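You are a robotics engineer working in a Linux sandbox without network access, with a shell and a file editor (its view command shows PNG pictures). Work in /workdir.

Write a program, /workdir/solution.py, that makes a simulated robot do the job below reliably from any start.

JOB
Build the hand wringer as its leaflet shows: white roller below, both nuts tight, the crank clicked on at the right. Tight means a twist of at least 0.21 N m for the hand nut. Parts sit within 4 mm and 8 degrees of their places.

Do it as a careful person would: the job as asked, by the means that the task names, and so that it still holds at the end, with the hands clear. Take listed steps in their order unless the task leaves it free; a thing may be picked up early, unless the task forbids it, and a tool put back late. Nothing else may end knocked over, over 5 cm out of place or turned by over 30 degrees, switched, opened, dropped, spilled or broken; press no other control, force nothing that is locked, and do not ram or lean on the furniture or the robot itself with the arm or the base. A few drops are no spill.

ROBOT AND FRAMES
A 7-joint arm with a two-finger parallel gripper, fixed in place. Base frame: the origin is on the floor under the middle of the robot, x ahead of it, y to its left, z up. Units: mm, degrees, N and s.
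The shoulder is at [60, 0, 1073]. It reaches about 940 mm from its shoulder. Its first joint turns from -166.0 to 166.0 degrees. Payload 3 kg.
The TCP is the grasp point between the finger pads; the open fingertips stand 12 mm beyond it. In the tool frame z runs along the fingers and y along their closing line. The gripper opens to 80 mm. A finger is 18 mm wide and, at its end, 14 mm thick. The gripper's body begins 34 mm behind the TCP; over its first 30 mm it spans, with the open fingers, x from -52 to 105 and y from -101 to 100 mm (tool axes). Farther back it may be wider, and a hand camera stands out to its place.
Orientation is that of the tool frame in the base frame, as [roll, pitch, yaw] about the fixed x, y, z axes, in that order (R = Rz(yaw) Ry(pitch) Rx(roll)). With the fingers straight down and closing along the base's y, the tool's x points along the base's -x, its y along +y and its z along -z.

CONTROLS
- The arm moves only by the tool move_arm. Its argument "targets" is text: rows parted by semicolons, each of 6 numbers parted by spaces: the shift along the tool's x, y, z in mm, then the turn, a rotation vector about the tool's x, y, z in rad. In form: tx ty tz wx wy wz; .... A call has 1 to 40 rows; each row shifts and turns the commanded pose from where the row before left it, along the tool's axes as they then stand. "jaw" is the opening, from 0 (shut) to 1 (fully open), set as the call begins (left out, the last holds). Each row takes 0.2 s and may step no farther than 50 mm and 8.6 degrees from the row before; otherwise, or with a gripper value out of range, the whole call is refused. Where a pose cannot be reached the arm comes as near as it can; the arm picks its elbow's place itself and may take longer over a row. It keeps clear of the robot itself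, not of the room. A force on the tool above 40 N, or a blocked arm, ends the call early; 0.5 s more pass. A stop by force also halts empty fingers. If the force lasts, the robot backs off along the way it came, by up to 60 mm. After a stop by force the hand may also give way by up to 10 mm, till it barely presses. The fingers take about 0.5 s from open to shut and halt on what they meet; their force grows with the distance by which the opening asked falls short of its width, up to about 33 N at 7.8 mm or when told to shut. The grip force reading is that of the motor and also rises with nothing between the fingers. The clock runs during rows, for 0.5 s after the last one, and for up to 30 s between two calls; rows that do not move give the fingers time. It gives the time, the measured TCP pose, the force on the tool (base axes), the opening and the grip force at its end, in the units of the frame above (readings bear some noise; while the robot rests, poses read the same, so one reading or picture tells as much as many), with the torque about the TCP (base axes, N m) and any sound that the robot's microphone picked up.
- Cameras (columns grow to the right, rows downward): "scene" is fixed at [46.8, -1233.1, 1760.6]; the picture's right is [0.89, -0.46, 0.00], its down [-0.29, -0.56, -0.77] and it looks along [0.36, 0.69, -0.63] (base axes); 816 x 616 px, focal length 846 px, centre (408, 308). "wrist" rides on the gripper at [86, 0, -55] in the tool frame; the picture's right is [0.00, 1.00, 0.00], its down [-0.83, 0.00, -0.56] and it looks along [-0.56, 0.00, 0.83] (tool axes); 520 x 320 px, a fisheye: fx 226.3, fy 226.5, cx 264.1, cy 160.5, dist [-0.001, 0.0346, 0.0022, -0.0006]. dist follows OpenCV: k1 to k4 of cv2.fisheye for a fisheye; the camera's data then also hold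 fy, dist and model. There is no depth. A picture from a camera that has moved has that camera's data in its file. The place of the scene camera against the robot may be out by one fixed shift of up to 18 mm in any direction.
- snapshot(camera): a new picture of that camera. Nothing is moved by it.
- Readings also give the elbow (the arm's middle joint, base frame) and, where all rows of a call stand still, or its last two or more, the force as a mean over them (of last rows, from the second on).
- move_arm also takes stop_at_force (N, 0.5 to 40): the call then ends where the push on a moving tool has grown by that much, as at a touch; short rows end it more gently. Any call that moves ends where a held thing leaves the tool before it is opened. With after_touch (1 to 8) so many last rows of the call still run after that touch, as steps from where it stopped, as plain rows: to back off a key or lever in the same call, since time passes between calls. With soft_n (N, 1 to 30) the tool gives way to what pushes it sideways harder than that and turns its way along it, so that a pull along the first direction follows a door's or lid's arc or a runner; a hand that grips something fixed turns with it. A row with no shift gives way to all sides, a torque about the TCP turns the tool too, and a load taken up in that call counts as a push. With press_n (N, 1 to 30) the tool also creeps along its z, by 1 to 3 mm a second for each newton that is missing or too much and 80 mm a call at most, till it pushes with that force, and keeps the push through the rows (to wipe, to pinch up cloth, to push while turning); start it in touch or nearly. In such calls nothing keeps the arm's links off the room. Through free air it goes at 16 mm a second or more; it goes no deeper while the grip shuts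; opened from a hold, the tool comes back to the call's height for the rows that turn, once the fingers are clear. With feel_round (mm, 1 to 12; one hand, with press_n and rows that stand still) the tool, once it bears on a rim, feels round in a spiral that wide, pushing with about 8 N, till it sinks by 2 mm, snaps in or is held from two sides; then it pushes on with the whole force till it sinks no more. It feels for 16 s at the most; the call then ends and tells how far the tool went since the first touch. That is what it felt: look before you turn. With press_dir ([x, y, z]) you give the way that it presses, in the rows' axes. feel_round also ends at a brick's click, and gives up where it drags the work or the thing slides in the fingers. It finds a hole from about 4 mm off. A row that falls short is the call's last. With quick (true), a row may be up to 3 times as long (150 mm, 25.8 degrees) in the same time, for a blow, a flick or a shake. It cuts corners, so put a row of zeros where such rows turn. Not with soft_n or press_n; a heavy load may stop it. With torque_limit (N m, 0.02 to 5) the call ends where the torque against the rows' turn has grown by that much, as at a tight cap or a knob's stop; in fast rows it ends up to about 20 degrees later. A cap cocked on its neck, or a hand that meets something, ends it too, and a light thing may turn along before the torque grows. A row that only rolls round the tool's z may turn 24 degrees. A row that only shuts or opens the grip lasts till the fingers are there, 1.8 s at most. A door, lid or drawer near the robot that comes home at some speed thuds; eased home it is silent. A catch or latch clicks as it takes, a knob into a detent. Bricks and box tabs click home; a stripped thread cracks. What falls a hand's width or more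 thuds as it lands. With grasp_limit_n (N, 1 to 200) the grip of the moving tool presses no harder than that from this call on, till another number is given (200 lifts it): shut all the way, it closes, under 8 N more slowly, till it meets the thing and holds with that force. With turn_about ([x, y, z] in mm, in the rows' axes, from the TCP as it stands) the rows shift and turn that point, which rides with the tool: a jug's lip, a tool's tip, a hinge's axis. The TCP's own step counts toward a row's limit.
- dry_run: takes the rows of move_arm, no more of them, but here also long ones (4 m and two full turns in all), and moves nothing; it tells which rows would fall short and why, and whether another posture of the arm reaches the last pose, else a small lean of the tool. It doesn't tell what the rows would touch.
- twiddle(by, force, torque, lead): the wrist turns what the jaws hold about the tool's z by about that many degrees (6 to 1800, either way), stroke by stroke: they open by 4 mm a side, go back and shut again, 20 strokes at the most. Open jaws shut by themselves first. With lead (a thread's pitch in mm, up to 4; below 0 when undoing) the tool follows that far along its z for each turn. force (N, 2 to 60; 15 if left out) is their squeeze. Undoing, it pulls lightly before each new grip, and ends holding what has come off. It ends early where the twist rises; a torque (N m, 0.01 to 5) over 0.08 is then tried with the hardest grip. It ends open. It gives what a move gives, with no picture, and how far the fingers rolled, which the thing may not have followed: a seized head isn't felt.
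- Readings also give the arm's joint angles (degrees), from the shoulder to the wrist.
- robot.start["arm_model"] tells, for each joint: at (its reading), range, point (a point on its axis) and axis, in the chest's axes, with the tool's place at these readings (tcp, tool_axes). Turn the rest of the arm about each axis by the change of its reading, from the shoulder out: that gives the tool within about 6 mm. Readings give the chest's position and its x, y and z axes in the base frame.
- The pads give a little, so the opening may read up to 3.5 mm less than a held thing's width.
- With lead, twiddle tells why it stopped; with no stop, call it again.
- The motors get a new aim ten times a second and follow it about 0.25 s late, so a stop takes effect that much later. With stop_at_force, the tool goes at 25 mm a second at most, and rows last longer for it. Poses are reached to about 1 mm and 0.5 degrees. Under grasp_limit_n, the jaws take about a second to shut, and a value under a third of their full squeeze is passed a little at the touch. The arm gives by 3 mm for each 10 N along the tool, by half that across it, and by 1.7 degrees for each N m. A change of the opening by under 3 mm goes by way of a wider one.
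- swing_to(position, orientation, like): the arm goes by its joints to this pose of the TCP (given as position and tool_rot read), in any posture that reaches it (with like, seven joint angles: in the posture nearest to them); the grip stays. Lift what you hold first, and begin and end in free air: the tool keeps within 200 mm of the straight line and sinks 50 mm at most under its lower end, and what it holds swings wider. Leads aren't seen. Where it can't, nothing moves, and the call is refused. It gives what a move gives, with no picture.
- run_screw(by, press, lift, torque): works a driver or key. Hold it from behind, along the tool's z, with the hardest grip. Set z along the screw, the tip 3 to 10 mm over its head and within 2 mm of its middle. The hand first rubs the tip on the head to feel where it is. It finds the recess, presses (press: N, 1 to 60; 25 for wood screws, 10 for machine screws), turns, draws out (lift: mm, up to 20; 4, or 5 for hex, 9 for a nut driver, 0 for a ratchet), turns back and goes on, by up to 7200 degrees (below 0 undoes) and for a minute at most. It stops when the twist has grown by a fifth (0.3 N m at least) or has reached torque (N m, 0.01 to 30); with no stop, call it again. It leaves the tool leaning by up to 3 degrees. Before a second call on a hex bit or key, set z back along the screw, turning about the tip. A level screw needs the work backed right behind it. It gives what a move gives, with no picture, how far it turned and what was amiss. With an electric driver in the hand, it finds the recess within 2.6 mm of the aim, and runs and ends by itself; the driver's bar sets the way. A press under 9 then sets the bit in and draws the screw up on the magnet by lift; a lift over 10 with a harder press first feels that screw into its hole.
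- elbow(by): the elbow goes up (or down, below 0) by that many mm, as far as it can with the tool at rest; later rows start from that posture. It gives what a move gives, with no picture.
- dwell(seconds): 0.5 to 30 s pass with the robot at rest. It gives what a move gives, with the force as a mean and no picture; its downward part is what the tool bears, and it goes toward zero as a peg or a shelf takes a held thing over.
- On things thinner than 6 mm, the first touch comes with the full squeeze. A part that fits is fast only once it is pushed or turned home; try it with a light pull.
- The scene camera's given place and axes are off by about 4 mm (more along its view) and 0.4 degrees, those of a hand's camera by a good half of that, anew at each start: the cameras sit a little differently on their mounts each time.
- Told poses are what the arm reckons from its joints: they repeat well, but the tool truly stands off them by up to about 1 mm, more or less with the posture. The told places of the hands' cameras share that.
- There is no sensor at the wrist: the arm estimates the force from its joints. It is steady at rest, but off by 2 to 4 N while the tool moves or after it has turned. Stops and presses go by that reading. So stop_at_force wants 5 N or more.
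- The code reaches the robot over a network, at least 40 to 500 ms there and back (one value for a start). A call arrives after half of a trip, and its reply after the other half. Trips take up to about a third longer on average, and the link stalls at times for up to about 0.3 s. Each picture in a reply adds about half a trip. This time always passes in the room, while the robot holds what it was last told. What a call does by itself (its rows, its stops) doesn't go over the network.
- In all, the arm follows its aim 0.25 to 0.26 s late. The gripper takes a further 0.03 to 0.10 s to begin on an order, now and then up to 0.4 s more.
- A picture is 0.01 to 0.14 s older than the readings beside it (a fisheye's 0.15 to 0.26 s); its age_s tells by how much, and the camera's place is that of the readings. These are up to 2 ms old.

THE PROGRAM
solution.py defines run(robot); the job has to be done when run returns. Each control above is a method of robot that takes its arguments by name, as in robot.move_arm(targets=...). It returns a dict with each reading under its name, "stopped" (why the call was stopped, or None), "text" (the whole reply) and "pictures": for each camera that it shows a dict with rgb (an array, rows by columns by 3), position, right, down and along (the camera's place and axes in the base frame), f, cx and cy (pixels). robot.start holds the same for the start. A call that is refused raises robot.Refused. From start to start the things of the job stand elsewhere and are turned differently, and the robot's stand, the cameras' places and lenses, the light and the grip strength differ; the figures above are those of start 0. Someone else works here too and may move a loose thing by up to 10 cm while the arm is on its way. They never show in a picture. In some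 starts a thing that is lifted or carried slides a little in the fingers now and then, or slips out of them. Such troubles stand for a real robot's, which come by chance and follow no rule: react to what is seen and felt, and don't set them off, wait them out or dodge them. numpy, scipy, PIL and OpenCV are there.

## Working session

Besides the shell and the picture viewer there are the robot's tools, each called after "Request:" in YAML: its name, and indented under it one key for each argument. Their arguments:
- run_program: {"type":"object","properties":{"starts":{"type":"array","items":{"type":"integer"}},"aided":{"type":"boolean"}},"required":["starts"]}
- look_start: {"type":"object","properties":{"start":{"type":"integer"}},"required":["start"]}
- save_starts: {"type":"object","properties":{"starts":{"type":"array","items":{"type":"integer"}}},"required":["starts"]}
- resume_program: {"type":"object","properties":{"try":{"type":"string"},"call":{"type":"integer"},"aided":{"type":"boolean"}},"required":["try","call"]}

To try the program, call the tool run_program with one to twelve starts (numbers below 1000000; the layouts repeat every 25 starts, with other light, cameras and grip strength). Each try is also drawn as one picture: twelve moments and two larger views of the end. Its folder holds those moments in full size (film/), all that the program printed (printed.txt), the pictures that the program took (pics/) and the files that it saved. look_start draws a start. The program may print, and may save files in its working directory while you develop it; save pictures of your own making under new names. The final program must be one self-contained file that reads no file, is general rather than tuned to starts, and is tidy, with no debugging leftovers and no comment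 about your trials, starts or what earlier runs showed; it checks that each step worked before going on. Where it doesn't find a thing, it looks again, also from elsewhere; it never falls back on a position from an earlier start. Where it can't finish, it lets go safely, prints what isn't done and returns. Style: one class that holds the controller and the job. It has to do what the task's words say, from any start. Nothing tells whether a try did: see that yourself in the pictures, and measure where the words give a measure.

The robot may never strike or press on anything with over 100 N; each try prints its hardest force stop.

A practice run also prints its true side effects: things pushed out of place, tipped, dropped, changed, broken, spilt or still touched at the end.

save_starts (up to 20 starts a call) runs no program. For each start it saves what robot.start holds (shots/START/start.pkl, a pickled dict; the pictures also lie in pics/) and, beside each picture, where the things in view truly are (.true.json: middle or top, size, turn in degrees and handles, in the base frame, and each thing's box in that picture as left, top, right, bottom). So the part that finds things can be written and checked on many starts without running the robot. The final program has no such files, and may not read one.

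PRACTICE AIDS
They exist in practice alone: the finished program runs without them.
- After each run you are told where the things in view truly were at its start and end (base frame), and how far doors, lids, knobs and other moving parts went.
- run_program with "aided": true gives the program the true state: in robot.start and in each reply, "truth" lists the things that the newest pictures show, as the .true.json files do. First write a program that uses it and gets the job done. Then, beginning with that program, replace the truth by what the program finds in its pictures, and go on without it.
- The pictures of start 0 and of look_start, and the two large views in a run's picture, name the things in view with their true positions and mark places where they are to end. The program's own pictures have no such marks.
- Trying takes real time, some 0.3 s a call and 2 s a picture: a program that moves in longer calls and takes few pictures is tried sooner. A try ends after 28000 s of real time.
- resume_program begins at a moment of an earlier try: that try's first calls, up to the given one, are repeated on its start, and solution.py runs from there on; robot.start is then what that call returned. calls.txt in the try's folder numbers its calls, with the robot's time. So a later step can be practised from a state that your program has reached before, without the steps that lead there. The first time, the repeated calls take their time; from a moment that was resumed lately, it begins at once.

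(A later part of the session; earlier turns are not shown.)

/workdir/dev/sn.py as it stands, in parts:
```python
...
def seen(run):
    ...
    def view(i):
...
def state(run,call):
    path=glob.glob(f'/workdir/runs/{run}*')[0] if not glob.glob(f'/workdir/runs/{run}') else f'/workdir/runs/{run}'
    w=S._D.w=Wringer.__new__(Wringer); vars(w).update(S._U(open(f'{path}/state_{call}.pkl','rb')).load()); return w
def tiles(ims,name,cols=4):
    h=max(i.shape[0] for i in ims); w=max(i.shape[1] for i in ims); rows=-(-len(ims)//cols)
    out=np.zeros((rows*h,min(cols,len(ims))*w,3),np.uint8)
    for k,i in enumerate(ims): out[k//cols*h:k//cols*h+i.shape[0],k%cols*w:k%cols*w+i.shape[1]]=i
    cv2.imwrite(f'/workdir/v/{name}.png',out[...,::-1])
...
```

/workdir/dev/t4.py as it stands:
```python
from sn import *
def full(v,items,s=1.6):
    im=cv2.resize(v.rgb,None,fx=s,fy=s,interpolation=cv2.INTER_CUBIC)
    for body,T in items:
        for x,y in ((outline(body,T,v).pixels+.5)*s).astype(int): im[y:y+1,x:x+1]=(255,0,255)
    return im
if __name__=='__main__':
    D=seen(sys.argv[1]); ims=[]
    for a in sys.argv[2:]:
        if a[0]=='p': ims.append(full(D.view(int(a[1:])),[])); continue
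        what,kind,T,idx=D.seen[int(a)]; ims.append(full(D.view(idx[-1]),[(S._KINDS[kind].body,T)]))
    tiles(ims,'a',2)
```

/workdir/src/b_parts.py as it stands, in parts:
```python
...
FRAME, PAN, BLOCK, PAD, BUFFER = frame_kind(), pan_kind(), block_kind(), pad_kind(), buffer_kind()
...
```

Request:
run_program:
  starts: [0,5,6,7,9,12,14,15,16,20,21,24]
  aided: true

```text
start 0: the program ran to its end; ended at 1225 s after 605 calls; force stops 1, the hardest at 40 N; side effects: none; picture: runs/020_start0/film.png
truly, at the start (base frame, mm): drain pan middle [707.0, 151.0, 752.0], turned 74.0 degrees; bearing block middle [491.0, 166.0, 762.0], turned -26.0 degrees; bearing block middle [519.0, 234.0, 762.0], turned 117.0 degrees; bearing block middle [517.0, 290.0, 750.0], turned 178.0 degrees; bearing block middle [387.0, 230.0, 762.0], turned -164.0 degrees; pressure pad middle [524.0, 40.0, 755.0], turned 105.0 degrees; buffer middle [404.0, 165.0, 752.0], turned -48.0 degrees; pressure pad middle [366.0, -43.0, 748.0], turned -13.0 degrees; buffer middle [702.0, 6.0, 752.0], turned -64.0 degrees; drive roller middle [504.0, -193.0, 765.0], turned 0.0 degrees; top roller middle [429.0, -180.0, 765.0], turned 0.0 degrees; top beam middle [621.0, -628.0, 748.0], turned 166.0 degrees; hand nut middle [694.0, -405.0, 750.0], turned 83.0 degrees; hand nut middle [603.0, -461.0, 750.0], turned -177.0 degrees; crank middle [527.0, -448.0, 771.0], turned 76.0 degrees
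truly, at the end (base frame, mm): drain pan middle [634.0, -180.0, 766.0], turned -90.0 degrees; bearing block middle [634.0, -55.0, 807.0], turned 90.0 degrees; bearing block middle [634.0, -305.0, 807.0], turned 90.0 degrees; bearing block middle [634.0, -305.0, 849.0], turned 90.0 degrees; bearing block middle [633.0, -55.0, 848.0], turned 90.0 degrees; buffer middle [634.0, -306.0, 891.0], turned 104.0 degrees; pressure pad middle [634.0, -305.0, 882.0], turned 90.0 degrees; drive roller middle [633.0, -194.0, 820.0], turned 0.0 degrees; top roller middle [634.0, -181.0, 861.0], turned -178.0 degrees; top beam middle [634.0, -180.0, 908.0], turned 90.0 degrees; hand nut middle [613.0, -55.0, 923.0], turned 22.0 degrees; hand nut middle [654.0, -305.0, 923.0], turned -32.0 degrees; crank middle [634.0, -363.0, 793.0], turned 7.0 degrees; wringer frame middle [634.0, -180.0, 835.0], turned -90.0 degrees; wringer board middle [549.0, -180.0, 747.0], turned -90.0 degrees; wringer leaflet middle [845.0, -197.0, 863.0], turned -86.0 degrees
Trying again: the top beam slipped out of the fingers.
Trying again: the hand nut slipped out of the fingers.
Trying again: the crank slipped out of the fingers.
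solution.py:1815: UserWarning: Gimbal lock detected. Setting third angle to zero since it is not possible to uniquely determine all angles.
  _D.log.write(' '.join(_f(x) for x in a) + '\n'); _D.log.flush()
The wringer is built.

start 5: the program ran to its end; ended at 1063 s after 537 calls; force stops 0; side effects: none; picture: runs/020_start5/film.png
truly, at the start (base frame, mm): drain pan middle [30.0, 609.0, 752.0], turned 0.0 degrees; bearing block middle [-40.0, 366.0, 762.0], turned 86.0 degrees; bearing block middle [-16.0, 547.0, 762.0], turned 27.0 degrees; bearing block middle [37.0, 539.0, 762.0], turned -9.0 degrees; bearing block middle [15.0, 343.0, 762.0], turned 129.0 degrees; pressure pad middle [138.0, 462.0, 755.0], turned 56.0 degrees; buffer middle [15.0, 705.0, 740.0], turned -38.0 degrees; pressure pad middle [-121.0, 365.0, 751.0], turned -46.0 degrees; buffer middle [75.0, 679.0, 740.0], turned 57.0 degrees; drive roller middle [343.0, 454.0, 765.0], turned 90.0 degrees; top roller middle [330.0, 379.0, 765.0], turned 90.0 degrees; top beam middle [786.0, 476.0, 748.0], turned 168.0 degrees; hand nut middle [514.0, 587.0, 750.0], turned -24.0 degrees; hand nut middle [633.0, 629.0, 750.0], turned 21.0 degrees; crank middle [553.0, 512.0, 771.0], turned -124.0 degrees; wringer frame middle [330.0, 584.0, 835.0], turned 0.0 degrees
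truly, at the end (base frame, mm): drain pan middle [330.0, 585.0, 766.0], turned -180.0 degrees; bearing block middle [455.0, 584.0, 848.0], turned 0.0 degrees; bearing block middle [206.0, 584.0, 807.0], turned 0.0 degrees; bearing block middle [455.0, 584.0, 807.0], turned 0.0 degrees; drive roller middle [343.0, 584.0, 820.0], turned 90.0 degrees; top roller middle [332.0, 584.0, 861.0], turned 90.0 degrees; top beam middle [331.0, 584.0, 908.0], turned 0.0 degrees; hand nut middle [633.0, 629.0, 750.0], turned 21.0 degrees; crank middle [553.0, 512.0, 771.0], turned -124.0 degrees; wringer leaflet middle [386.0, 793.0, 863.0], turned 3.0 degrees; wringer frame middle [330.0, 584.0, 835.0], turned 0.0 degrees; wringer board middle [330.0, 499.0, 747.0], turned 0.0 degrees; dryer ball middle [961.0, 632.0, 756.0], turned -86.0 degrees; dryer ball middle [1002.0, 710.0, 756.0], turned 55.0 degrees; dryer ball middle [1047.0, 636.0, 756.0], turned -133.0 degrees
Trying again: the fingers met something on their way to the hand nut.
Trying again: the arm met something (stopped in row 3: the arm was blocked (forearm on something outside); the commanded pose is now the measured one).
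Trying again: the arm met something (stopped in row 3: the arm was blocked (forearm on something outside); the commanded pose is now the measured one).
Trying again: the arm met something (stopped in row 3: the arm was blocked (forearm on something outside); the commanded pose is now the measured one).
Trying again: the arm met something (stopped in row 3: the arm was blocked (forearm on something outside); the commanded pose is now the measured one).
Stopped: the arm met something (stopped in row 3: the arm was blocked (forearm on something outside); the commanded pose is now the measured one). Not done: right hand nut, crank.

start 6: the program ran to its end; ended at 1299 s after 546 calls; force stops 0; side effects: none; picture: runs/020_start6/film.png
truly, at the start (base frame, mm): drain pan middle [613.0, -649.0, 752.0], turned 50.0 degrees; bearing block middle [550.0, -500.0, 762.0], turned 34.0 degrees; bearing block middle [605.0, -420.0, 762.0], turned -106.0 degrees; bearing block middle [548.0, -313.0, 756.0], turned 11.0 degrees; bearing block middle [547.0, -407.0, 762.0], turned 117.0 degrees; pressure pad middle [674.0, -451.0, 755.0], turned -168.0 degrees; buffer middle [468.0, -308.0, 740.0], turned 13.0 degrees; pressure pad middle [608.0, -318.0, 749.0], turned -180.0 degrees; buffer middle [474.0, -521.0, 752.0], turned 55.0 degrees; drive roller middle [257.0, -454.0, 765.0], turned -90.0 degrees; top roller middle [270.0, -379.0, 765.0], turned -90.0 degrees; top beam middle [-148.0, -476.0, 749.0], turned -68.0 degrees; hand nut middle [91.0, -574.0, 750.0], turned -85.0 degrees; hand nut middle [22.0, -552.0, 750.0], turned 128.0 degrees; crank middle [16.0, -406.0, 771.0], turned -95.0 degrees; wringer board middle [270.0, -499.0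, 747.0], turned 180.0 degrees
truly, at the end (base frame, mm): drain pan middle [270.0, -584.0, 766.0], turned 0.0 degrees; bearing block middle [395.0, -583.0, 807.0], turned 0.0 degrees; bearing block middle [395.0, -583.0, 848.0], turned -180.0 degrees; bearing block middle [145.0, -583.0, 848.0], turned -180.0 degrees; bearing block middle [145.0, -584.0, 807.0], turned 0.0 degrees; pressure pad middle [395.0, -584.0, 881.0], turned 0.0 degrees; buffer middle [144.0, -584.0, 890.0], turned 131.0 degrees; pressure pad middle [145.0, -584.0, 881.0], turned -180.0 degrees; buffer middle [397.0, -584.0, 891.0], turned -93.0 degrees; drive roller middle [255.0, -583.0, 820.0], turned -90.0 degrees; top roller middle [271.0, -583.0, 861.0], turned -90.0 degrees; top beam middle [269.0, -583.0, 908.0], turned 0.0 degrees; hand nut middle [145.0, -604.0, 923.0], turned 121.0 degrees; hand nut middle [395.0, -563.0, 923.0], turned -168.0 degrees; crank middle [87.0, -583.0, 793.0], turned 90.0 degrees; wringer frame middle [270.0, -584.0, 835.0], turned 180.0 degrees
truly, parts that move: white card box right front ear turns from 90 (shut) to 0 (open) degrees: -0 at the start, -0 to -0 on the way, -0 at the end
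The wringer is built.

start 7: the program ran to its end; ended at 1012 s after 487 calls; force stops 0; side effects: none; picture: runs/020_start7/film.png
truly, at the start (base frame, mm): drain pan middle [315.0, 733.0, 752.0], turned 103.0 degrees; bearing block middle [330.0, 466.0, 762.0], turned 128.0 degrees; bearing block middle [116.0, 570.0, 762.0], turned -110.0 degrees; bearing block middle [392.0, 623.0, 762.0], turned 147.0 degrees; bearing block middle [152.0, 715.0, 742.0], turned 152.0 degrees; pressure pad middle [221.0, 413.0, 755.0], turned 147.0 degrees; buffer middle [105.0, 642.0, 740.0], turned 177.0 degrees; pressure pad middle [146.0, 509.0, 755.0], turned -135.0 degrees; buffer middle [213.0, 583.0, 752.0], turned -96.0 degrees; drive roller middle [458.0, 326.0, 765.0], turned 45.0 degrees; top roller middle [395.0, 282.0, 765.0], turned 45.0 degrees; top beam middle [855.0, 108.0, 747.0], turned -129.0 degrees; hand nut middle [652.0, 246.0, 750.0], turned -150.0 degrees; hand nut middle [730.0, 197.0, 750.0], turned 165.0 degrees; crank middle [663.0, 102.0, 771.0], turned 158.0 degrees
truly, at the end (base frame, mm): drain pan middle [541.0, 427.0, 766.0], turned 135.0 degrees; bearing block middle [452.0, 515.0, 807.0], turned -45.0 degrees; bearing block middle [452.0, 515.0, 848.0], turned -45.0 degrees; bearing block middle [629.0, 338.0, 807.0], turned -45.0 degrees; bearing block middle [629.0, 338.0, 848.0], turned -45.0 degrees; pressure pad middle [452.0, 515.0, 881.0], turned 135.0 degrees; buffer middle [628.0, 337.0, 890.0], turned 102.0 degrees; pressure pad middle [628.0, 338.0, 881.0], turned 135.0 degrees; drive roller middle [550.0, 416.0, 820.0], turned 45.0 degrees; top roller middle [541.0, 427.0, 861.0], turned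 45.0 degrees; top beam middle [540.0, 426.0, 908.0], turned 135.0 degrees; hand nut middle [643.0, 353.0, 923.0], turned -52.0 degrees; crank middle [669.0, 297.0, 793.0], turned -135.0 degrees; wringer frame middle [540.0, 427.0, 835.0], turned -45.0 degrees; wringer board middle [480.0, 367.0, 747.0], turned -45.0 degrees; wringer leaflet middle [694.0, 612.0, 863.0], turned -46.0 degrees
The wringer is built.

start 9: the program ran to its end; ended at 659 s after 332 calls; force stops 0; side effects: none; picture: runs/020_start9/film.png
truly, at the start (base frame, mm): drain pan middle [763.0, -28.0, 752.0], turned -135.0 degrees; bearing block middle [651.0, 83.0, 762.0], turned 128.0 degrees; bearing block middle [590.0, 31.0, 762.0], turned 142.0 degrees; bearing block middle [750.0, 58.0, 762.0], turned -152.0 degrees; bearing block middle [619.0, 200.0, 762.0], turned -104.0 degrees; pressure pad middle [832.0, 120.0, 750.0], turned 152.0 degrees; buffer middle [454.0, 91.0, 740.0], turned -142.0 degrees; pressure pad middle [869.0, -25.0, 748.0], turned 173.0 degrees; buffer middle [746.0, 166.0, 752.0], turned -161.0 degrees; drive roller middle [432.0, -139.0, 765.0], turned -45.0 degrees; top roller middle [388.0, -77.0, 765.0], turned -45.0 degrees; top beam middle [224.0, -439.0, 749.0], turned -47.0 degrees; hand nut middle [403.0, -349.0, 750.0], turned -155.0 degrees; hand nut middle [358.0, -465.0, 750.0], turned -50.0 degrees; crank middle [276.0, -302.0, 771.0], turned -164.0 degrees; wringer frame middle [533.0, -222.0, 835.0], turned -135.0 degrees
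truly, at the end (base frame, mm): drain pan middle [533.0, -223.0, 766.0], turned -135.0 degrees; bearing block middle [445.0, -311.0, 807.0], turned 45.0 degrees; bearing block middle [622.0, -134.0, 807.0], turned 45.0 degrees; bearing block middle [622.0, -134.0, 848.0], turned 45.0 degrees; bearing block middle [445.0, -310.0, 848.0], turned -135.0 degrees; pressure pad middle [445.0, -310.0, 881.0], turned 45.0 degrees; pressure pad middle [622.0, -134.0, 881.0], turned -135.0 degrees; buffer middle [622.0, -134.0, 890.0], turned 154.0 degrees; drive roller middle [524.0, -232.0, 820.0], turned -45.0 degrees; top roller middle [535.0, -222.0, 861.0], turned 135.0 degrees; top beam middle [534.0, -222.0, 908.0], turned 45.0 degrees; hand nut middle [403.0, -349.0, 750.0], turned -155.0 degrees; hand nut middle [358.0, -465.0, 750.0], turned -50.0 degrees; crank middle [276.0, -302.0, 771.0], turned -164.0 degrees; wringer frame middle [533.0, -222.0, 835.0], turned -135.0 degrees; wringer board middle [473.0, -162.0, 747.0], turned -135.0 degrees
Trying again: there is no clear way for the arm.
Trying again: there is no clear way for the arm.
Trying again: there is no clear way for the arm.
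Trying again: there is no clear way for the arm.
Trying again: there is no clear way for the arm.
Stopped: there is no clear way for the arm. Not done: left hand nut, right hand nut, crank.

start 12: the program ran to its end; ended at 1120 s after 557 calls; force stops 0; side effects: none; picture: runs/020_start12/film.png
truly, at the start (base frame, mm): drain pan middle [278.0, 665.0, 752.0], turned 69.0 degrees; bearing block middle [44.0, 401.0, 756.0], turned -64.0 degrees; bearing block middle [55.0, 665.0, 742.0], turned 57.0 degrees; bearing block middle [237.0, 460.0, 762.0], turned 95.0 degrees; bearing block middle [83.0, 494.0, 762.0], turned 78.0 degrees; pressure pad middle [11.0, 588.0, 755.0], turned -177.0 degrees; buffer middle [100.0, 349.0, 740.0], turned 59.0 degrees; pressure pad middle [112.0, 708.0, 751.0], turned 102.0 degrees; buffer middle [211.0, 238.0, 740.0], turned 51.0 degrees; drive roller middle [351.0, 291.0, 765.0], turned 45.0 degrees; top roller middle [289.0, 247.0, 765.0], turned 45.0 degrees; top beam middle [682.0, -10.0, 746.0], turned 53.0 degrees; hand nut middle [619.0, 286.0, 750.0], turned 160.0 degrees; hand nut middle [691.0, 217.0, 750.0], turned -170.0 degrees; crank middle [623.0, 139.0, 771.0], turned 20.0 degrees; wringer frame middle [434.0, 392.0, 835.0], turned -45.0 degrees
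truly, at the end (base frame, mm): drain pan middle [435.0, 392.0, 766.0], turned -45.0 degrees; bearing block middle [523.0, 303.0, 848.0], turned -45.0 degrees; bearing block middle [523.0, 303.0, 807.0], turned -45.0 degrees; buffer middle [523.0, 303.0, 890.0], turned -121.0 degrees; pressure pad middle [523.0, 303.0, 881.0], turned 135.0 degrees; drive roller middle [443.0, 383.0, 820.0], turned 45.0 degrees; top roller middle [434.0, 392.0, 861.0], turned -135.0 degrees; top beam middle [434.0, 392.0, 908.0], turned -45.0 degrees; hand nut middle [537.0, 318.0, 923.0], turned 23.0 degrees; crank middle [563.0, 264.0, 793.0], turned 46.0 degrees; wringer frame middle [434.0, 392.0, 835.0], turned -45.0 degrees; wringer leaflet middle [626.0, 491.0, 863.0], turned -48.0 degrees; wringer board middle [374.0, 332.0, 747.0], turned -45.0 degrees; dryer ball middle [914.0, -20.0, 756.0], turned -131.0 degrees
The wringer is built.

start 14: the program ran to its end; ended at 1424 s after 664 calls; force stops 0; side effects: none; picture: runs/020_start14/film.png
truly, at the start (base frame, mm): drain pan middle [310.0, 692.0, 752.0], turned -45.0 degrees; bearing block middle [352.0, 775.0, 750.0], turned -61.0 degrees; bearing block middle [255.0, 543.0, 762.0], turned -40.0 degrees; bearing block middle [100.0, 738.0, 750.0], turned -20.0 degrees; bearing block middle [103.0, 526.0, 762.0], turned -70.0 degrees; pressure pad middle [194.0, 461.0, 755.0], turned -30.0 degrees; buffer middle [73.0, 690.0, 740.0], turned 40.0 degrees; pressure pad middle [148.0, 617.0, 755.0], turned -75.0 degrees; buffer middle [6.0, 626.0, 740.0], turned -134.0 degrees; drive roller middle [422.0, 361.0, 765.0], turned 45.0 degrees; top roller middle [360.0, 317.0, 765.0],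 turned 45.0 degrees; top beam middle [780.0, 83.0, 747.0], turned 16.0 degrees; hand nut middle [656.0, 338.0, 750.0], turned -132.0 degrees; hand nut middle [733.0, 301.0, 750.0], turned 53.0 degrees; crank middle [682.0, 260.0, 771.0], turned 136.0 degrees; wringer board middle [445.0, 402.0, 747.0], turned -45.0 degrees
truly, at the end (base frame, mm): drain pan middle [503.0, 464.0, 766.0], turned -45.0 degrees; bearing block middle [414.0, 552.0, 848.0], turned 135.0 degrees; bearing block middle [415.0, 552.0, 807.0], turned 135.0 degrees; bearing block middle [592.0, 375.0, 848.0], turned -45.0 degrees; bearing block middle [592.0, 375.0, 807.0], turned 135.0 degrees; pressure pad middle [415.0, 552.0, 881.0], turned 135.0 degrees; pressure pad middle [592.0, 375.0, 881.0], turned 135.0 degrees; buffer middle [592.0, 375.0, 890.0], turned -2.0 degrees; drive roller middle [513.0, 454.0, 820.0], turned 45.0 degrees; top roller middle [503.0, 464.0, 861.0], turned 45.0 degrees; top beam middle [503.0, 463.0, 908.0], turned 135.0 degrees; hand nut middle [606.0, 390.0, 923.0], turned 75.0 degrees; crank middle [632.0, 335.0, 793.0], turned -136.0 degrees; wringer frame middle [503.0, 464.0, 835.0], turned -45.0 degrees; wringer board middle [444.0, 403.0, 747.0], turned -45.0 degrees; wringer leaflet middle [656.0, 655.0, 863.0], turned -51.0 degrees
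Trying again: the crank does not click on.
Trying again: the crank sits badly in the fingers.
Trying again: the crank sits badly in the fingers.
The wringer is built.

start 15: the program ran to its end; ended at 1327 s after 642 calls; force stops 0; side effects: none; picture: runs/020_start15/film.png
truly, at the start (base frame, mm): drain pan middle [452.0, 480.0, 752.0], turned -45.0 degrees; bearing block middle [221.0, 482.0, 750.0], turned 60.0 degrees; bearing block middle [305.0, 569.0, 742.0], turned 66.0 degrees; bearing block middle [349.0, 205.0, 762.0], turned -93.0 degrees; bearing block middle [549.0, 515.0, 750.0], turned -130.0 degrees; pressure pad middle [382.0, 420.0, 755.0], turned -147.0 degrees; buffer middle [416.0, 282.0, 752.0], turned -27.0 degrees; pressure pad middle [162.0, 427.0, 742.0], turned -23.0 degrees; buffer middle [329.0, 515.0, 752.0], turned 152.0 degrees; drive roller middle [564.0, 149.0, 765.0], turned 45.0 degrees; top roller middle [501.0, 105.0, 765.0], turned 45.0 degrees; top beam middle [808.0, -150.0, 749.0], turned -41.0 degrees; hand nut middle [851.0, 130.0, 750.0], turned -29.0 degrees; hand nut middle [857.0, 3.0, 750.0], turned -38.0 degrees; crank middle [800.0, 41.0, 771.0], turned -95.0 degrees; wringer board middle [586.0, 190.0, 747.0], turned -45.0 degrees
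truly, at the end (base frame, mm): drain pan middle [644.0, 248.0, 766.0], turned -46.0 degrees; bearing block middle [558.0, 338.0, 848.0], turned 134.0 degrees; bearing block middle [731.0, 158.0, 848.0], turned -46.0 degrees; bearing block middle [731.0, 158.0, 807.0], turned 134.0 degrees; bearing block middle [558.0, 338.0, 807.0], turned 134.0 degrees; pressure pad middle [731.0, 158.0, 881.0], turned -46.0 degrees; buffer middle [731.0, 157.0, 890.0], turned -13.0 degrees; drive roller middle [655.0, 238.0, 820.0], turned -136.0 degrees; top roller middle [645.0, 247.0, 861.0], turned -136.0 degrees; top beam middle [645.0, 248.0, 908.0], turned 134.0 degrees; hand nut middle [543.0, 324.0, 923.0], turned 133.0 degrees; hand nut middle [746.0, 173.0, 923.0], turned -111.0 degrees; crank middle [774.0, 118.0, 793.0], turned 44.0 degrees; wringer frame middle [644.0, 248.0, 835.0], turned -46.0 degrees; wringer board middle [586.0, 190.0, 747.0], turned -45.0 degrees; wringer leaflet middle [824.0, 418.0, 863.0], turned -37.0 degrees
Trying again: the drain pan is not seen in its place.
The wringer is built.

start 16: the program ran to its end; ended at 1233 s after 526 calls; force stops 0; side effects: none; picture: runs/020_start16/film.png
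truly, at the start (base frame, mm): drain pan middle [291.0, 694.0, 752.0], turned -36.0 degrees; bearing block middle [477.0, 636.0, 742.0], turned 53.0 degrees; bearing block middle [361.0, 462.0, 762.0], turned 60.0 degrees; bearing block middle [289.0, 427.0, 762.0], turned -141.0 degrees; bearing block middle [88.0, 561.0, 750.0], turned 117.0 degrees; pressure pad middle [153.0, 508.0, 755.0], turned -143.0 degrees; buffer middle [411.0, 708.0, 740.0], turned 52.0 degrees; pressure pad middle [228.0, 612.0, 755.0], turned 71.0 degrees; buffer middle [235.0, 353.0, 740.0], turned 32.0 degrees; drive roller middle [493.0, 291.0, 765.0], turned 45.0 degrees; top roller middle [431.0, 247.0, 765.0], turned 45.0 degrees; top beam middle [797.0, 6.0, 749.0], turned -112.0 degrees; hand nut middle [715.0, 153.0, 750.0], turned 153.0 degrees; hand nut middle [827.0, 217.0, 750.0], turned -66.0 degrees; crank middle [645.0, 45.0, 771.0], turned 79.0 degrees
truly, at the end (base frame, mm): drain pan middle [576.0, 392.0, 766.0], turned 135.0 degrees; bearing block middle [664.0, 303.0, 848.0], turned -45.0 degrees; bearing block middle [487.0, 480.0, 807.0], turned 135.0 degrees; bearing block middle [664.0, 303.0, 807.0], turned 135.0 degrees; bearing block middle [487.0, 480.0, 848.0], turned 135.0 degrees; pressure pad middle [664.0, 303.0, 881.0], turned 135.0 degrees; buffer middle [664.0, 303.0, 890.0], turned 51.0 degrees; drive roller middle [585.0, 382.0, 820.0], turned 45.0 degrees; top roller middle [575.0, 391.0, 861.0], turned -135.0 degrees; top beam middle [575.0, 391.0, 908.0], turned -45.0 degrees; hand nut middle [473.0, 466.0, 923.0], turned -42.0 degrees; hand nut middle [678.0, 318.0, 923.0], turned -117.0 degrees; crank middle [704.0, 262.0, 793.0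], turned -136.0 degrees; wringer frame middle [575.0, 392.0, 835.0], turned -45.0 degrees; wringer leaflet middle [770.0, 492.0, 863.0], turned -48.0 degrees; wringer board middle [515.0, 332.0, 747.0], turned -45.0 degrees
solution.py:1815: UserWarning: Gimbal lock detected. Setting third angle to zero since it is not possible to uniquely determine all angles.
  _D.log.write(' '.join(_f(x) for x in a) + '\n'); _D.log.flush()
The wringer is built.

start 20: the program ran to its end; ended at 2940 s after 1152 calls; force stops 0; side effects: none; picture: runs/020_start20/film.png
truly, at the start (base frame, mm): drain pan middle [750.0, 178.0, 752.0], turned -133.0 degrees; bearing block middle [453.0, 137.0, 762.0], turned -165.0 degrees; bearing block middle [520.0, 24.0, 762.0], turned -17.0 degrees; bearing block middle [591.0, 52.0, 762.0], turned 0.0 degrees; bearing block middle [564.0, 292.0, 750.0], turned 75.0 degrees; pressure pad middle [542.0, 129.0, 755.0], turned -86.0 degrees; buffer middle [499.0, 283.0, 740.0], turned 0.0 degrees; pressure pad middle [446.0, 77.0, 755.0], turned 62.0 degrees; buffer middle [562.0, 218.0, 752.0], turned 88.0 degrees; drive roller middle [554.0, -193.0, 765.0], turned 0.0 degrees; top roller middle [479.0, -180.0, 765.0], turned 0.0 degrees; top beam middle [580.0, -645.0, 747.0], turned -124.0 degrees; hand nut middle [733.0, -369.0, 750.0], turned 166.0 degrees; hand nut middle [739.0, -475.0, 750.0], turned 99.0 degrees; crank middle [571.0, -472.0, 771.0], turned -22.0 degrees; wringer board middle [599.0, -180.0, 747.0], turned -90.0 degrees
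truly, at the end (base frame, mm): drain pan middle [684.0, -164.0, 770.0], turned 89.0 degrees; bearing block middle [684.0, -55.0, 848.0], turned 90.0 degrees; bearing block middle [684.0, -305.0, 807.0], turned -90.0 degrees; bearing block middle [684.0, -55.0, 807.0], turned 90.0 degrees; bearing block middle [684.0, -305.0, 848.0], turned -90.0 degrees; pressure pad middle [542.0, 129.0, 755.0], turned -86.0 degrees; buffer middle [499.0, 283.0, 740.0], turned 0.0 degrees; pressure pad middle [684.0, -55.0, 881.0], turned 90.0 degrees; buffer middle [562.0, 218.0, 752.0], turned 88.0 degrees; drive roller middle [684.0, -192.0, 820.0], turned 0.0 degrees; top roller middle [683.0, -182.0, 861.0], turned 0.0 degrees; top beam middle [580.0, -646.0, 747.0], turned -124.0 degrees; hand nut middle [522.0, -440.0, 750.0], turned -147.0 degrees; hand nut middle [739.0, -475.0, 750.0], turned 99.0 degrees; crank middle [571.0, -472.0, 771.0], turned -22.0 degrees; wringer board middle [599.0, -180.0, 747.0], turned -90.0 degrees
Trying again: the frame is not where it was.
Trying again: the left lower block does not go in.
Trying again: the frame is not where it was.
Trying again: the frame is not where it was.
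Trying again: the right lower block does not go in.
Trying again: the left pressure pad does not go in.
Trying again: the left pressure pad does not go in.
Trying again: the left pressure pad sits badly in the fingers.
Trying again: no pressure pad is to be found.
Trying again: no pressure pad is to be found.
Trying again: no pressure pad is to be found.
Trying again: no pressure pad is to be found.
Trying again: no pressure pad is to be found.
Stopped: no pressure pad is to be found. Not done: right pressure pad, left buffer, right buffer, top beam, left hand nut, right hand nut, crank.

start 21: the program ran to its end; ended at 301 s after 125 calls; force stops 1, the hardest at 40 N; side effects: none; picture: runs/020_start21/film.png
truly, at the start (base frame, mm): drain pan middle [381.0, 622.0, 752.0], turned -45.0 degrees; bearing block middle [238.0, 653.0, 762.0], turned 144.0 degrees; bearing block middle [257.0, 385.0, 762.0], turned 91.0 degrees; bearing block middle [238.0, 542.0, 762.0], turned 66.0 degrees; bearing block middle [412.0, 511.0, 762.0], turned 45.0 degrees; pressure pad middle [180.0, 638.0, 743.0], turned -42.0 degrees; buffer middle [113.0, 584.0, 740.0], turned 112.0 degrees; pressure pad middle [432.0, 673.0, 748.0], turned -175.0 degrees; buffer middle [320.0, 452.0, 752.0], turned 101.0 degrees; drive roller middle [493.0, 291.0, 765.0], turned 45.0 degrees; top roller middle [431.0, 247.0, 765.0], turned 45.0 degrees; top beam middle [792.0, -41.0, 748.0], turned -44.0 degrees; hand nut middle [769.0, 255.0, 750.0], turned 50.0 degrees; hand nut middle [804.0, 168.0, 750.0], turned 46.0 degrees; crank middle [719.0, 184.0, 771.0], turned -52.0 degrees; wringer frame middle [576.0, 392.0, 835.0], turned -45.0 degrees
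truly, at the end (base frame, mm): drain pan middle [339.0, 648.0, 752.0], turned -44.0 degrees; bearing block middle [238.0, 653.0, 762.0], turned 144.0 degrees; bearing block middle [257.0, 385.0, 762.0], turned 91.0 degrees; bearing block middle [238.0, 542.0, 762.0], turned 66.0 degrees; bearing block middle [412.0, 511.0, 762.0], turned 45.0 degrees; pressure pad middle [180.0, 638.0, 743.0], turned -42.0 degrees; buffer middle [113.0, 584.0, 740.0], turned 112.0 degrees; pressure pad middle [432.0, 673.0, 748.0], turned -175.0 degrees; buffer middle [320.0, 452.0, 752.0], turned 101.0 degrees; drive roller middle [493.0, 291.0, 765.0], turned 45.0 degrees; top roller middle [431.0, 247.0, 765.0], turned 45.0 degrees; top beam middle [792.0, -41.0, 748.0], turned -44.0 degrees; hand nut middle [804.0, 168.0, 750.0], turned 46.0 degrees; crank middle [719.0, 184.0, 771.0], turned -52.0 degrees; wringer frame middle [576.0, 392.0, 835.0], turned -45.0 degrees; wringer board middle [515.0, 332.0, 747.0], turned -45.0 degrees
Trying again: the fingers met something on their way to the drain pan.
Trying again: the fingers met something on their way to the drain pan.
Trying again: the fingers met something on their way to the drain pan.
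Trying again: the fingers met something on their way to the drain pan.
Trying again: the fingers met something on their way to the drain pan.
Stopped: the fingers met something on their way to the drain pan. Not done: drain pan, left lower block, right lower block, white roller, left upper block, right upper block, blue roller, left pressure pad, right pressure pad, left buffer, right buffer, top beam, left hand nut, right hand nut, crank.

start 24: the program ran to its end; ended at 1098 s after 522 calls; force stops 0; side effects: none; picture: runs/020_start24/film.png
truly, at the start (base frame, mm): drain pan middle [381.0, 480.0, 752.0], turned -45.0 degrees; bearing block middle [275.0, 569.0, 762.0], turned -103.0 degrees; bearing block middle [243.0, 324.0, 762.0], turned -127.0 degrees; bearing block middle [373.0, 401.0, 762.0], turned -144.0 degrees; bearing block middle [96.0, 379.0, 762.0], turned 162.0 degrees; pressure pad middle [267.0, 421.0, 755.0], turned -134.0 degrees; buffer middle [204.0, 293.0, 752.0], turned -146.0 degrees; pressure pad middle [150.0, 465.0, 751.0], turned 87.0 degrees; buffer middle [349.0, 310.0, 752.0], turned -25.0 degrees; drive roller middle [493.0, 149.0, 765.0], turned 45.0 degrees; top roller middle [431.0, 105.0, 765.0], turned 45.0 degrees; top beam middle [882.0, -73.0, 748.0], turned 79.0 degrees; hand nut middle [741.0, 146.0, 750.0], turned -20.0 degrees; hand nut middle [764.0, 11.0, 750.0], turned 174.0 degrees; crank middle [689.0, -43.0, 771.0], turned 37.0 degrees; wringer frame middle [576.0, 250.0, 835.0], turned -45.0 degrees
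truly, at the end (base frame, mm): drain pan middle [576.0, 250.0, 766.0], turned 135.0 degrees; bearing block middle [664.0, 162.0, 807.0], turned 135.0 degrees; bearing block middle [487.0, 339.0, 807.0], turned 135.0 degrees; bearing block middle [664.0, 161.0, 848.0], turned -45.0 degrees; buffer middle [664.0, 161.0, 890.0], turned 17.0 degrees; pressure pad middle [664.0, 161.0, 881.0], turned -45.0 degrees; drive roller middle [586.0, 240.0, 820.0], turned 45.0 degrees; top roller middle [576.0, 249.0, 861.0], turned -135.0 degrees; top beam middle [576.0, 251.0, 908.0], turned 135.0 degrees; hand nut middle [678.0, 176.0, 923.0], turned 8.0 degrees; crank middle [704.0, 120.0, 793.0], turned -136.0 degrees; wringer frame middle [575.0, 250.0, 835.0], turned -45.0 degrees; wringer board middle [516.0, 190.0, 747.0], turned -45.0 degrees; wringer leaflet middle [697.0, 451.0, 863.0], turned -50.0 degrees; dryer ball middle [1056.0, -162.0, 756.0], turned -131.0 degrees
The wringer is built.
```

```bash
cd /workdir; cat /tmp/p3.txt; sed -i "s/{'mean force': \\\\\[\[^\]\]\*\\\\\]}\/\//&; s\/, 'stopped in row.*\/\//" lh; cat lh | cut -c1-300; ./lh 020_start21 . 170 | awk '/MARK drain/{f=1} f' | grep -v "move_  \[" | head -34
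```

```text
3: blo1:81>0 blo2:63>0 blo3:179~58>0 pad1:68>5 pad2:58>5 pad3:132~72>5 pad4:128~58>5 buf1:53 nut1:115~104~104~104~LOOP(16s) nut2:226~82>0 cra1:123>39 cra2:102>39
8: blo1:52>0 blo2:68>0 blo3:149~69>0 pad1:141>5 pad2:58>5 pad3:123~101>5 pad4:176~58>5 buf1:58 nut1:124~104~104~104~LOOP nut2:121~44>0 cra1:112>39 cra2:108>39
17: blo1:58>0 blo2:36>0 blo3:202~59>0 pad1:86>5 pad2:136>5 pad3:168~68>5 pad4:132~58>5(18s) buf1:58 nut1:104~104~104~104~LOOP(28s) nut2:D100~44>0(168s) cra1:140>77 cra2:127~117>77
0: blo1:58>0 blo2:65>0 blo3:160~68>0(38s) pad1:80>5 pad2:58>5 pad3:123~69>5(36s) pad4:135~63>5(52s) buf1:53 nut1:123~104~104~104~LOOP(103s) nut2:62>0 cra1:112>50 cra2:116>39
5: blo1:51>0 blo2:52>0 blo3:177~52>0(22s) pad1:112~68>5(20s) pad2:69>5 pad3:124~68>5(22s) pad4:125~82>5(31s) buf1:87>5 nut1:DDD158~LOOP(35s) nut2:102>0 cra1:106>71 cra2:106>71
11: blo1:151~125>0 blo2:236~92>0 blo3:168~73>0 pad1:68>5 pad2:69>5 pad3:123~68>5 pad4:125~58>5(19s) buf1:48 nut1:127~107~104~104~LOOP(69s) nut2:63>3 cra1:114>39 cra2:154~112>39
22: blo1:58>0 blo2:62>0 blo3:156~66>0 pad1:130~170>5 pad2:126~58>5 pad3:123~170>5(24s) pad4:125~58>5(15s) buf1:58 nut1:104~104~104~104~LOOP(26s) nut2:D44>0 cra1:103>48 cra2:103>48
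14: blo1:163~58>0 blo2:96>0 blo3:D158~42>0 pad1:72>5 pad2:58>5 pad3:123~68>5 pad4:123~58>5(25s) buf1:58 nut1:132~104~104~104~LOOP(25s) nut2:D100>0 cra1:127~102>39 cra2:111>40
#!/bin/bash
sed -e "s/; the commanded pose[^'\"]*//; s/'s line, as far along as the tool got//; s/{'mean force': \[[^]]*\]}//; s/, 'stopped in row.*//; s/the force on the tool changed by as much as was asked/touch/" $(ls /workdir/runs/$1/log.txt 2>/dev/null || ls /workdir/runs/$1*/log.txt) | grep -v '^    [a-z 
== MARK drain pan call 59 cpu 116
   c62 t164 move_ jaw=0.93 [-289.7 14.2 145.0] F [-0.95 -2.04 1.50] w 74.10  
 #9 kept drain pan [-291.7 22.9 8.11 0.05 0.09 -1.04] score 0.12 pics [23, 24]
 #10 fresh drain pan [-295.9 8.85 -0.54 -0.04 -0.01 0.04] score 0.27 pics [23, 24]
   last view 0.24 truth off [-46.6 -2.28 15.3]
 #11 gone pressure pad [-300.1 83.3 9.19 0.44 32.7 49.1] score 0.06 pics [24]
collect pressure pad 1 [0.15 0.15 0.11]
plan 45.03 grip [-40.0 -0.00 17.0 180.0 0.00 -0.00] skew [0.00 0.00 0.00] open 74 direct True change 18.65 0.87
   c65 t172 move_ jaw=0.93 [-331.2 24.5 70.5] F [-1.81 -2.59 1.00] w 74.10  
 #12 kept drain pan [-296.0 9.47 -0.56 -0.12 -0.01 -0.65] score 0.24 pics [23, 24, 25]
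   last view 0.14 truth off [-46.5 -2.91 15.3]
plan 5.02 grip [-0.00 0.00 17.0 180.0 0.00 -0.00] skew [0.00 0.00 0.00] open 74 direct True change 0.66 0.70
   c68 t177 move_ stop_at_force=10 [-295.6 9.30 26.2] F [1.88 -1.80 1.60] w 74.10 {'stopped': 'stopped in row 5: the force on the tool passed its limit at 40 N (the readi
TROUBLE the fingers met something on their way to the drain pan
   c70 t180 move_ jaw=1.00 [-295.5 9.16 71.1] F [0.93 0.76 0.80] w 80.10 {'mean force': [0.97, -0.2, 0.72], 'stops so far': '1, the hardest at 40 N'} 
   c71 t181 swing  [-312.7 73.9 165.2] F [2.91 0.45 -1.80] w 80.10 {'stops so far': '1, the hardest at 40 N'} 
collect pressure pad 1 [0.20]
   c73 t186 swing  [-312.8 73.3 180.2] F [1.49 0.33 -2.00] w 80.10 {'stops so far': '1, the hardest at 40 N'} 
   c74 t190 swing  [-303.3 82.3 179.7] F [3.38 -1.04 -0.60] w 80.10 {'stops so far': '1, the hardest at 40 N'} 
   c75 t191 swing  [-303.3 82.2 165.7] F [2.78 1.44 0.50] w 80.10 {'stops so far': '1, the hardest at 40 N'} 
collect pressure pad 1 [0.15 0.21 0.09 0.15 0.06 0.05 0.05]
 #13 found pressure pad [-451.8 -38.6 4.98 -180.0 58.0 -89.3] score 0.21 pics [26]
   c77 t211 swing  [-297.3 19.4 136.2] F [2.13 0.81 -1.20] w 80.10 {'stops so far': '1, the hardest at 40 N'} 
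 #14 gone drain pan [-295.7 9.80 -0.57 -0.12 -0.00 -0.47] score 0.10 pics [28]
collect drain pan 1 [0.40 0.08 0.08 0.04]
 #15 found drain pan [-339.3 14.4 4.86 -0.05 0.03 0.14] score 0.40 pics [28]
   c79 t216 swing  [-339.9 23.7 141.5] F [1.56 0.54 -1.20] w 80.10 {'stops so far': '1, the hardest at 40 N'} 
 #16 gone pressure pad [-450.8 -39.0 4.98 -180.0 58.0 -86.6] score 0.03 pics [29]
collect pressure pad 1 [0.31 0.23 0.31]
 #17 found pressure pad [-449.8 5.39 5.30 144.2 85.9 143.5] score 0.31 pics [29]
   c81 t223 move_ jaw=0.93 [-340.0 23.8 141.7] F [2.70 1.09 -2.00] w 74.10 {'mean force': [2.76, -1.14, -1.88], 'stops so far': '1, the hardest at 40 N'} 
   c82 t226 swing  [-339.0 14.5 67.2] F [0.90 -1.50 0.70] w 74.10 {'stops so far': '1, the hardest at 40 N'} 
 #18 kept drain pan [-339.4 13.6 5.42 -0.07 0.09 0.49] score 0.27 pics [29, 30]
 #19 fresh drain pan [-343.5 13.2 4.77 0.13 0.05 0.08] score 0.31 pics [29, 30]
```

```bash
cd /workdir && ./lh 020_start20 . 190 | grep -vE "move_  \[|collect|found|jaw=" | head -60
```

```text
rough frame [686.2 -150.2 712.7 0.00 0.00 90.0] 0.83 [685.5 -150.4 739.1 0.00 0.00 -90.0]
frame [685.2 -159.6 741.9 0.01 -0.02 -90.0] mount [-2.61 3.24 -1.96 0.34 0.38 0.32] 0.60 [4.83 -0.01 -0.25]
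card [-12.0 142.0 -6.57 -30.0 -0.32 -9.55]
== MARK drain pan call 31 cpu 81
 #14 kept drain pan [-338.5 66.0 -0.27 0.02 -0.13 137.5] score 0.32 pics [13, 14]
 #15 fresh drain pan [-336.1 64.7 -1.71 0.13 0.02 137.3] score 0.39 pics [13, 14]
   last view 0.26 truth off [-1.56 0.12 2.47]
plan 5.02 grip [0.00 0.00 17.0 -180.0 0.00 -180.0] skew [0.00 0.00 0.00] open 74 direct True change 3.82 0.24
   c40 t110 move_ stop_at_force=10 [-336.1 64.6 15.8] F [-0.20 0.30 0.50] w 74.10  
 #16 held drain pan [-336.4 65.0 42.0 -0.02 0.10 137.6] score 0.39 pics [15]
   slide [-0.05 -0.14 1.01 0.04 0.15 -0.16] [0.32 0.39 0.18 0.19] truth off [-0.70 -0.52 -3.71]
 #17 held drain pan [1.74 0.42 31.2 -0.55 -10.5 -179.9] score 0.27 pics [16]
   slide [1.99 -0.00 4.75 -0.02 -10.9 -0.03] [0.11 0.24 0.27 0.24] truth off [-1.04 0.48 -7.65]
 #18 frame frame [0.06 0.49 -0.19 0.00 0.00 0.01] score 0.00 L543 pics [16]
 #19 held drain pan [0.29 -0.09 33.3 0.12 -0.69 0.45] score 0.26 pics [17]
   slide [0.13 -0.05 -1.63 0.07 -0.80 -0.20] [0.26 0.28 0.18 0.25] truth off [-2.06 0.43 -6.09]
 #20 frame frame [0.00 -0.29 0.00 -0.00 0.00 0.03] score 0.21 L417 pics [17]
== MARK lined call 55 cpu 83
   c56 t137 move_ stop_at_force=7 [2.62 0.09 36.0] F [0.60 -2.00 0.60] w 55.90 {'stopped': "stopped in row 4: touch"
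offset [0.19 -0.09 2.70]
offset [0.19 -0.09 2.70]
offset [0.19 -0.09 2.70]
 #21 frame frame [-0.09 -1.09 0.02 -0.00 0.00 0.13] score 0.18 L637 pics [18]
 #22 built drain pan [0.17 0.28 13.1 0.02 0.18 0.09] score 0.27 pics [18]
  truth drain pan [3.41 0.67 28.2] 3 90.00 [756.0, 784.0]
== MARK left lower block call 60 cpu 83
 #23 gone bearing block [-214.1 -91.0 -1.07 0.00 -0.01 89.6] score 0.09 pics [19]
 #25 kept bearing block [-209.7 -91.1 -0.75 0.06 -0.01 89.4] score 0.26 pics [20, 21]
 #26 fresh bearing block [-216.6 -91.3 -0.63 0.03 0.00 89.3] score 0.33 pics [20, 21]
   last view 0.49 truth off [4.70 -1.31 0.69]
plan 0.02 grip [0.00 0.00 28.0 180.0 0.00 -90.0] skew [0.00 0.00 0.00] open 43 direct True change 6.57 0.31
 #27 kept bearing block [-216.6 -91.4 -0.69 0.06 0.01 89.4] score 0.40 pics [20, 21, 22]
   last view 0.49 truth off [4.71 -1.29 0.76]
plan 0.02 grip [0.00 0.00 28.0 180.0 0.00 -90.0] skew [0.00 0.00 0.00] open 43 direct True change 0.07 0.13
   c75 t169 move_ stop_at_force=10 [-216.4 -91.1 27.3] F [-0.41 -2.00 1.00] w 42.80  
 #28 held bearing block [-213.0 -91.3 38.4 -29.3 -0.19 89.4] score 0.27 pics [23]
   slide [-9.49 -0.04 10.6 -0.00 29.4 -0.01] [0.17 0.27 0.14 0.17] truth off [11.0 0.26 -10.2]
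 #29 held bearing block [-125.2 0.03 170.3 -0.18 -0.44 -180.0] score 0.26 pics [24]
   slide [-0.51 -0.03 0.24 -0.00 -0.00 0.00] [0.26 0.25 0.25 0.19] truth off [10.1 1.46 -11.0]
 #30 frame frame [0.15 -2.60 0.07 -0.00 -0.00 -0.03] score 0.15 L1246 pics [24]
TROUBLE the frame is not where it was
 #31 frame frame [18.2 2.91 -0.07 -0.00 0.00 -0.30] score 0.44 L1464 pics [25]
 #32 frame frame [0.00 -1.05 -0.01 -0.00 0.00 0.00] score 0.32 L2868 pics [25, 26]
 #33 frame frame [-0.49 -0.40 0.05 -0.00 -0.00 0.12] score 0.35 L2776 pics [25, 27]
other place 11.76 [-296.3 -43.7 0.19 -0.00 0.00 120.1]
 #34 held bearing block [-304.0 -48.3 40.5 -0.07 -0.11 120.2] score 0.32 pics [28]
   slide [-7.70 0.02 4.43 -0.01 -0.10 0.00] [0.17 0.32 0.32 0.26] truth off [18.4 0.44 -15.5]
 #35 shifted pressure pad [-310.8 -145.3 0.74 -0.00 -0.00 5.08] score 0.43 pics [28]
   c96 t214 move_ stop_at_force=7 [-276.1 -31.9 34.5] F [-0.90 -0.50 1.40] w 24.60 {'stopped': "stopped in row 8: touch"
 #37 gone pressure pad [-310.5 -143.6 0.71 -0.00 -0.00 4.35] score 0.12 pics [30]
 #39 gone bearing block [-288.6 -39.8 -0.72 -0.02 0.02 119.6] score 0.09 pics [30]
 #41 kept bearing block [-288.3 -35.2 -0.18 0.00 -0.02 119.6] score 0.23 pics [31, 32]
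 #42 fresh bearing block [-291.6 -39.2 -0.52 -0.02 0.02 119.7] score 0.30 pics [31, 32]
   last view 0.52 truth off [5.27 0.42 0.62]
plan 0.02 grip [0.00 0.00 28.0 180.0 0.00 -90.0] skew [0.00 0.00 0.00] open 43 direct True change 5.15 0.09
 #43 kept bearing block [-291.7 -39.3 -0.74 -0.00 0.06 119.8] score 0.38 pics [31, 32, 33]
   last view 0.47 truth off [5.37 0.48 0.84]
plan 0.02 grip [0.00 -0.00 28.0 -180.0 0.00 -90.0] skew [0.00 0.00 0.00] open 43 direct True change 0.25 0.08
   c114 t251 move_ stop_at_force=10 [-291.8 -39.1 27.6] F [-1.00 0.60 0.20] w 43.00  
 #44 held bearing block [-289.2 -37.4 36.5 -29.6 -0.49 119.9] score 0.27 pics [34]
```

```bash
cd /workdir && for r in runs/020_* runs/019_*; do echo $r $(grep -E "^rough frame|^frame " $r/log.txt | sed 's/ 0.00 0.00//g'); done; cd dev; cat > q.py <<'EOF'
from t4 import *
import re
ims=[]
for run,c in (('020_start20',31),('020_start21',59)):
    D=seen(run); F=state(run,c).frame
    ims+=[full(D.view(i),[(FRAME.body,F)],1.1) for i in (0,1,3)]
tiles(ims,'a',3)
EOF
python q.py
```

```text
runs/020_start0 rough frame [634.7 -176.1 726.6 90.0] 0.88 [632.4 -175.5 741.5 -0.00 0.00 -90.0] frame [633.9 -179.2 741.7 -0.02 0.05 -90.0] mount [-1.96 1.49 0.10 -0.02 -0.18 -0.06] 0.78 [5.21 0.01 -0.23]
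runs/020_start12 rough frame [436.9 394.8 724.5 135.0] 0.89 [437.1 393.5 736.4 -0.00 -0.00 -44.9] frame [434.7 391.3 742.5 -0.00 -0.02 -45.0] mount [0.59 -1.12 -7.13 0.05 -0.06 -0.02] 0.74 [4.77 -0.03 -0.20]
runs/020_start14 rough frame [497.6 467.3 743.7 135.0] 0.82 [504.4 463.1 742.9 -0.00 -0.00 -44.8] frame [505.0 462.5 742.6 0.03 -0.00 -45.0] mount [-0.37 0.28 -0.25 0.03 -0.06 0.17] 0.75 [4.91 0.01 -0.22]
runs/020_start15 rough frame [655.7 238.7 746.0 135.0] 0.82 [657.5 234.0 741.6 -0.00 -0.00 -45.2] frame [657.1 237.9 742.0 -0.09 0.00 -44.9] mount [1.67 2.94 0.01 0.04 0.19 -0.26] 0.67 [5.31 -0.02 -0.16]
runs/020_start16 rough frame [570.9 395.8 752.3 135.0] 0.85 [574.7 390.3 742.1 -44.8] frame [575.0 391.5 742.3 -0.03 0.01 -45.0] mount [0.40 2.18 -0.34 0.11 0.03 0.11] 0.77 [4.98 -0.05 -0.20]
runs/020_start20 rough frame [686.2 -150.2 712.7 90.0] 0.83 [685.5 -150.4 739.1 -90.0] frame [685.2 -159.6 741.9 0.01 -0.02 -90.0] mount [-2.61 3.24 -1.96 0.34 0.38 0.32] 0.60 [4.83 -0.01 -0.25]
runs/020_start21 rough frame [573.1 410.3 728.1 135.0] 0.78 [576.9 410.4 719.5 -43.5] frame [580.4 405.0 727.9 -0.00 -0.02 -44.1] mount [-0.59 3.08 -2.13 -0.43 -0.23 -0.41] 0.56 [5.04 -0.05 -0.23]
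runs/020_start24 rough frame [569.6 259.5 733.3 135.0] 0.87 [573.5 254.2 743.4 -44.9] frame [575.4 250.4 743.2 -0.01 0.02 -45.0] mount [-1.43 -0.15 0.45 0.20 -0.41 0.08] 0.78 [5.09 0.01 -0.29]
runs/020_start5 rough frame [332.6 584.7 729.0 0.00] 0.91 [336.9 584.1 742.7 -0.00 -0.00 0.05] frame [331.3 583.6 742.8 -0.01 0.02 -0.05] mount [3.13 -0.03 -0.34 0.07 0.36 0.06] 0.78 [4.99 -0.04 -0.23]
runs/020_start6 rough frame [276.0 -586.2 752.0 0.00] 0.81 [271.1 -584.5 742.8 -0.00 0.00 -180.0] frame [270.9 -584.4 742.9 0.04 0.04 -180.0] mount [0.67 -0.20 -1.23 -0.04 -0.14 -0.04] 0.80 [5.08 -0.01 -0.26]
runs/020_start7 rough frame [537.4 426.0 737.9 135.0] 0.86 [538.0 427.1 743.7 -0.00 -0.00 -45.1] frame [540.2 427.1 743.0 -0.00 0.02 -45.0] mount [-2.74 1.18 0.94 -0.00 0.22 -0.12] 0.79 [4.88 0.01 -0.26]
runs/020_start9 rough frame [526.8 -224.1 742.9 45.0] 0.85 [531.1 -220.6 739.4 -0.00 -0.00 -135.1] frame [532.9 -222.8 742.4 0.02 -0.04 -135.0] mount [0.43 3.87 -3.21 -0.02 -0.08 -0.12] 0.77 [4.90 0.01 -0.28]
runs/019_start1 rough frame [511.6 317.1 725.1 134.5] 0.87 [504.4 319.7 747.5 -0.00 -0.00 -45.0] frame [504.5 320.2 742.1 -0.08 0.02 -45.0] mount [-1.07 -1.12 5.34 -0.05 0.25 -0.05] 0.78 [4.99 -0.02 -0.32]
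runs/019_start3 rough frame [584.0 177.0 736.3 90.0] 0.85 [585.3 171.6 739.1 -89.9] frame [583.9 170.7 742.6 -0.04 0.02 -90.0] mount [-0.28 0.03 -3.65 0.10 -0.03 0.07] 0.75 [5.08 0.01 -0.22]
runs/019_start8 rough frame [541.8 425.5 736.2 135.0] 0.87 [537.9 428.6 748.5 -0.00 0.00 -45.0] frame [540.4 427.5 742.6 -0.00 0.01 -44.9] mount [-0.76 -0.91 5.66 -0.09 -0.21 -0.15] 0.75 [4.90 0.02 -0.22]
```

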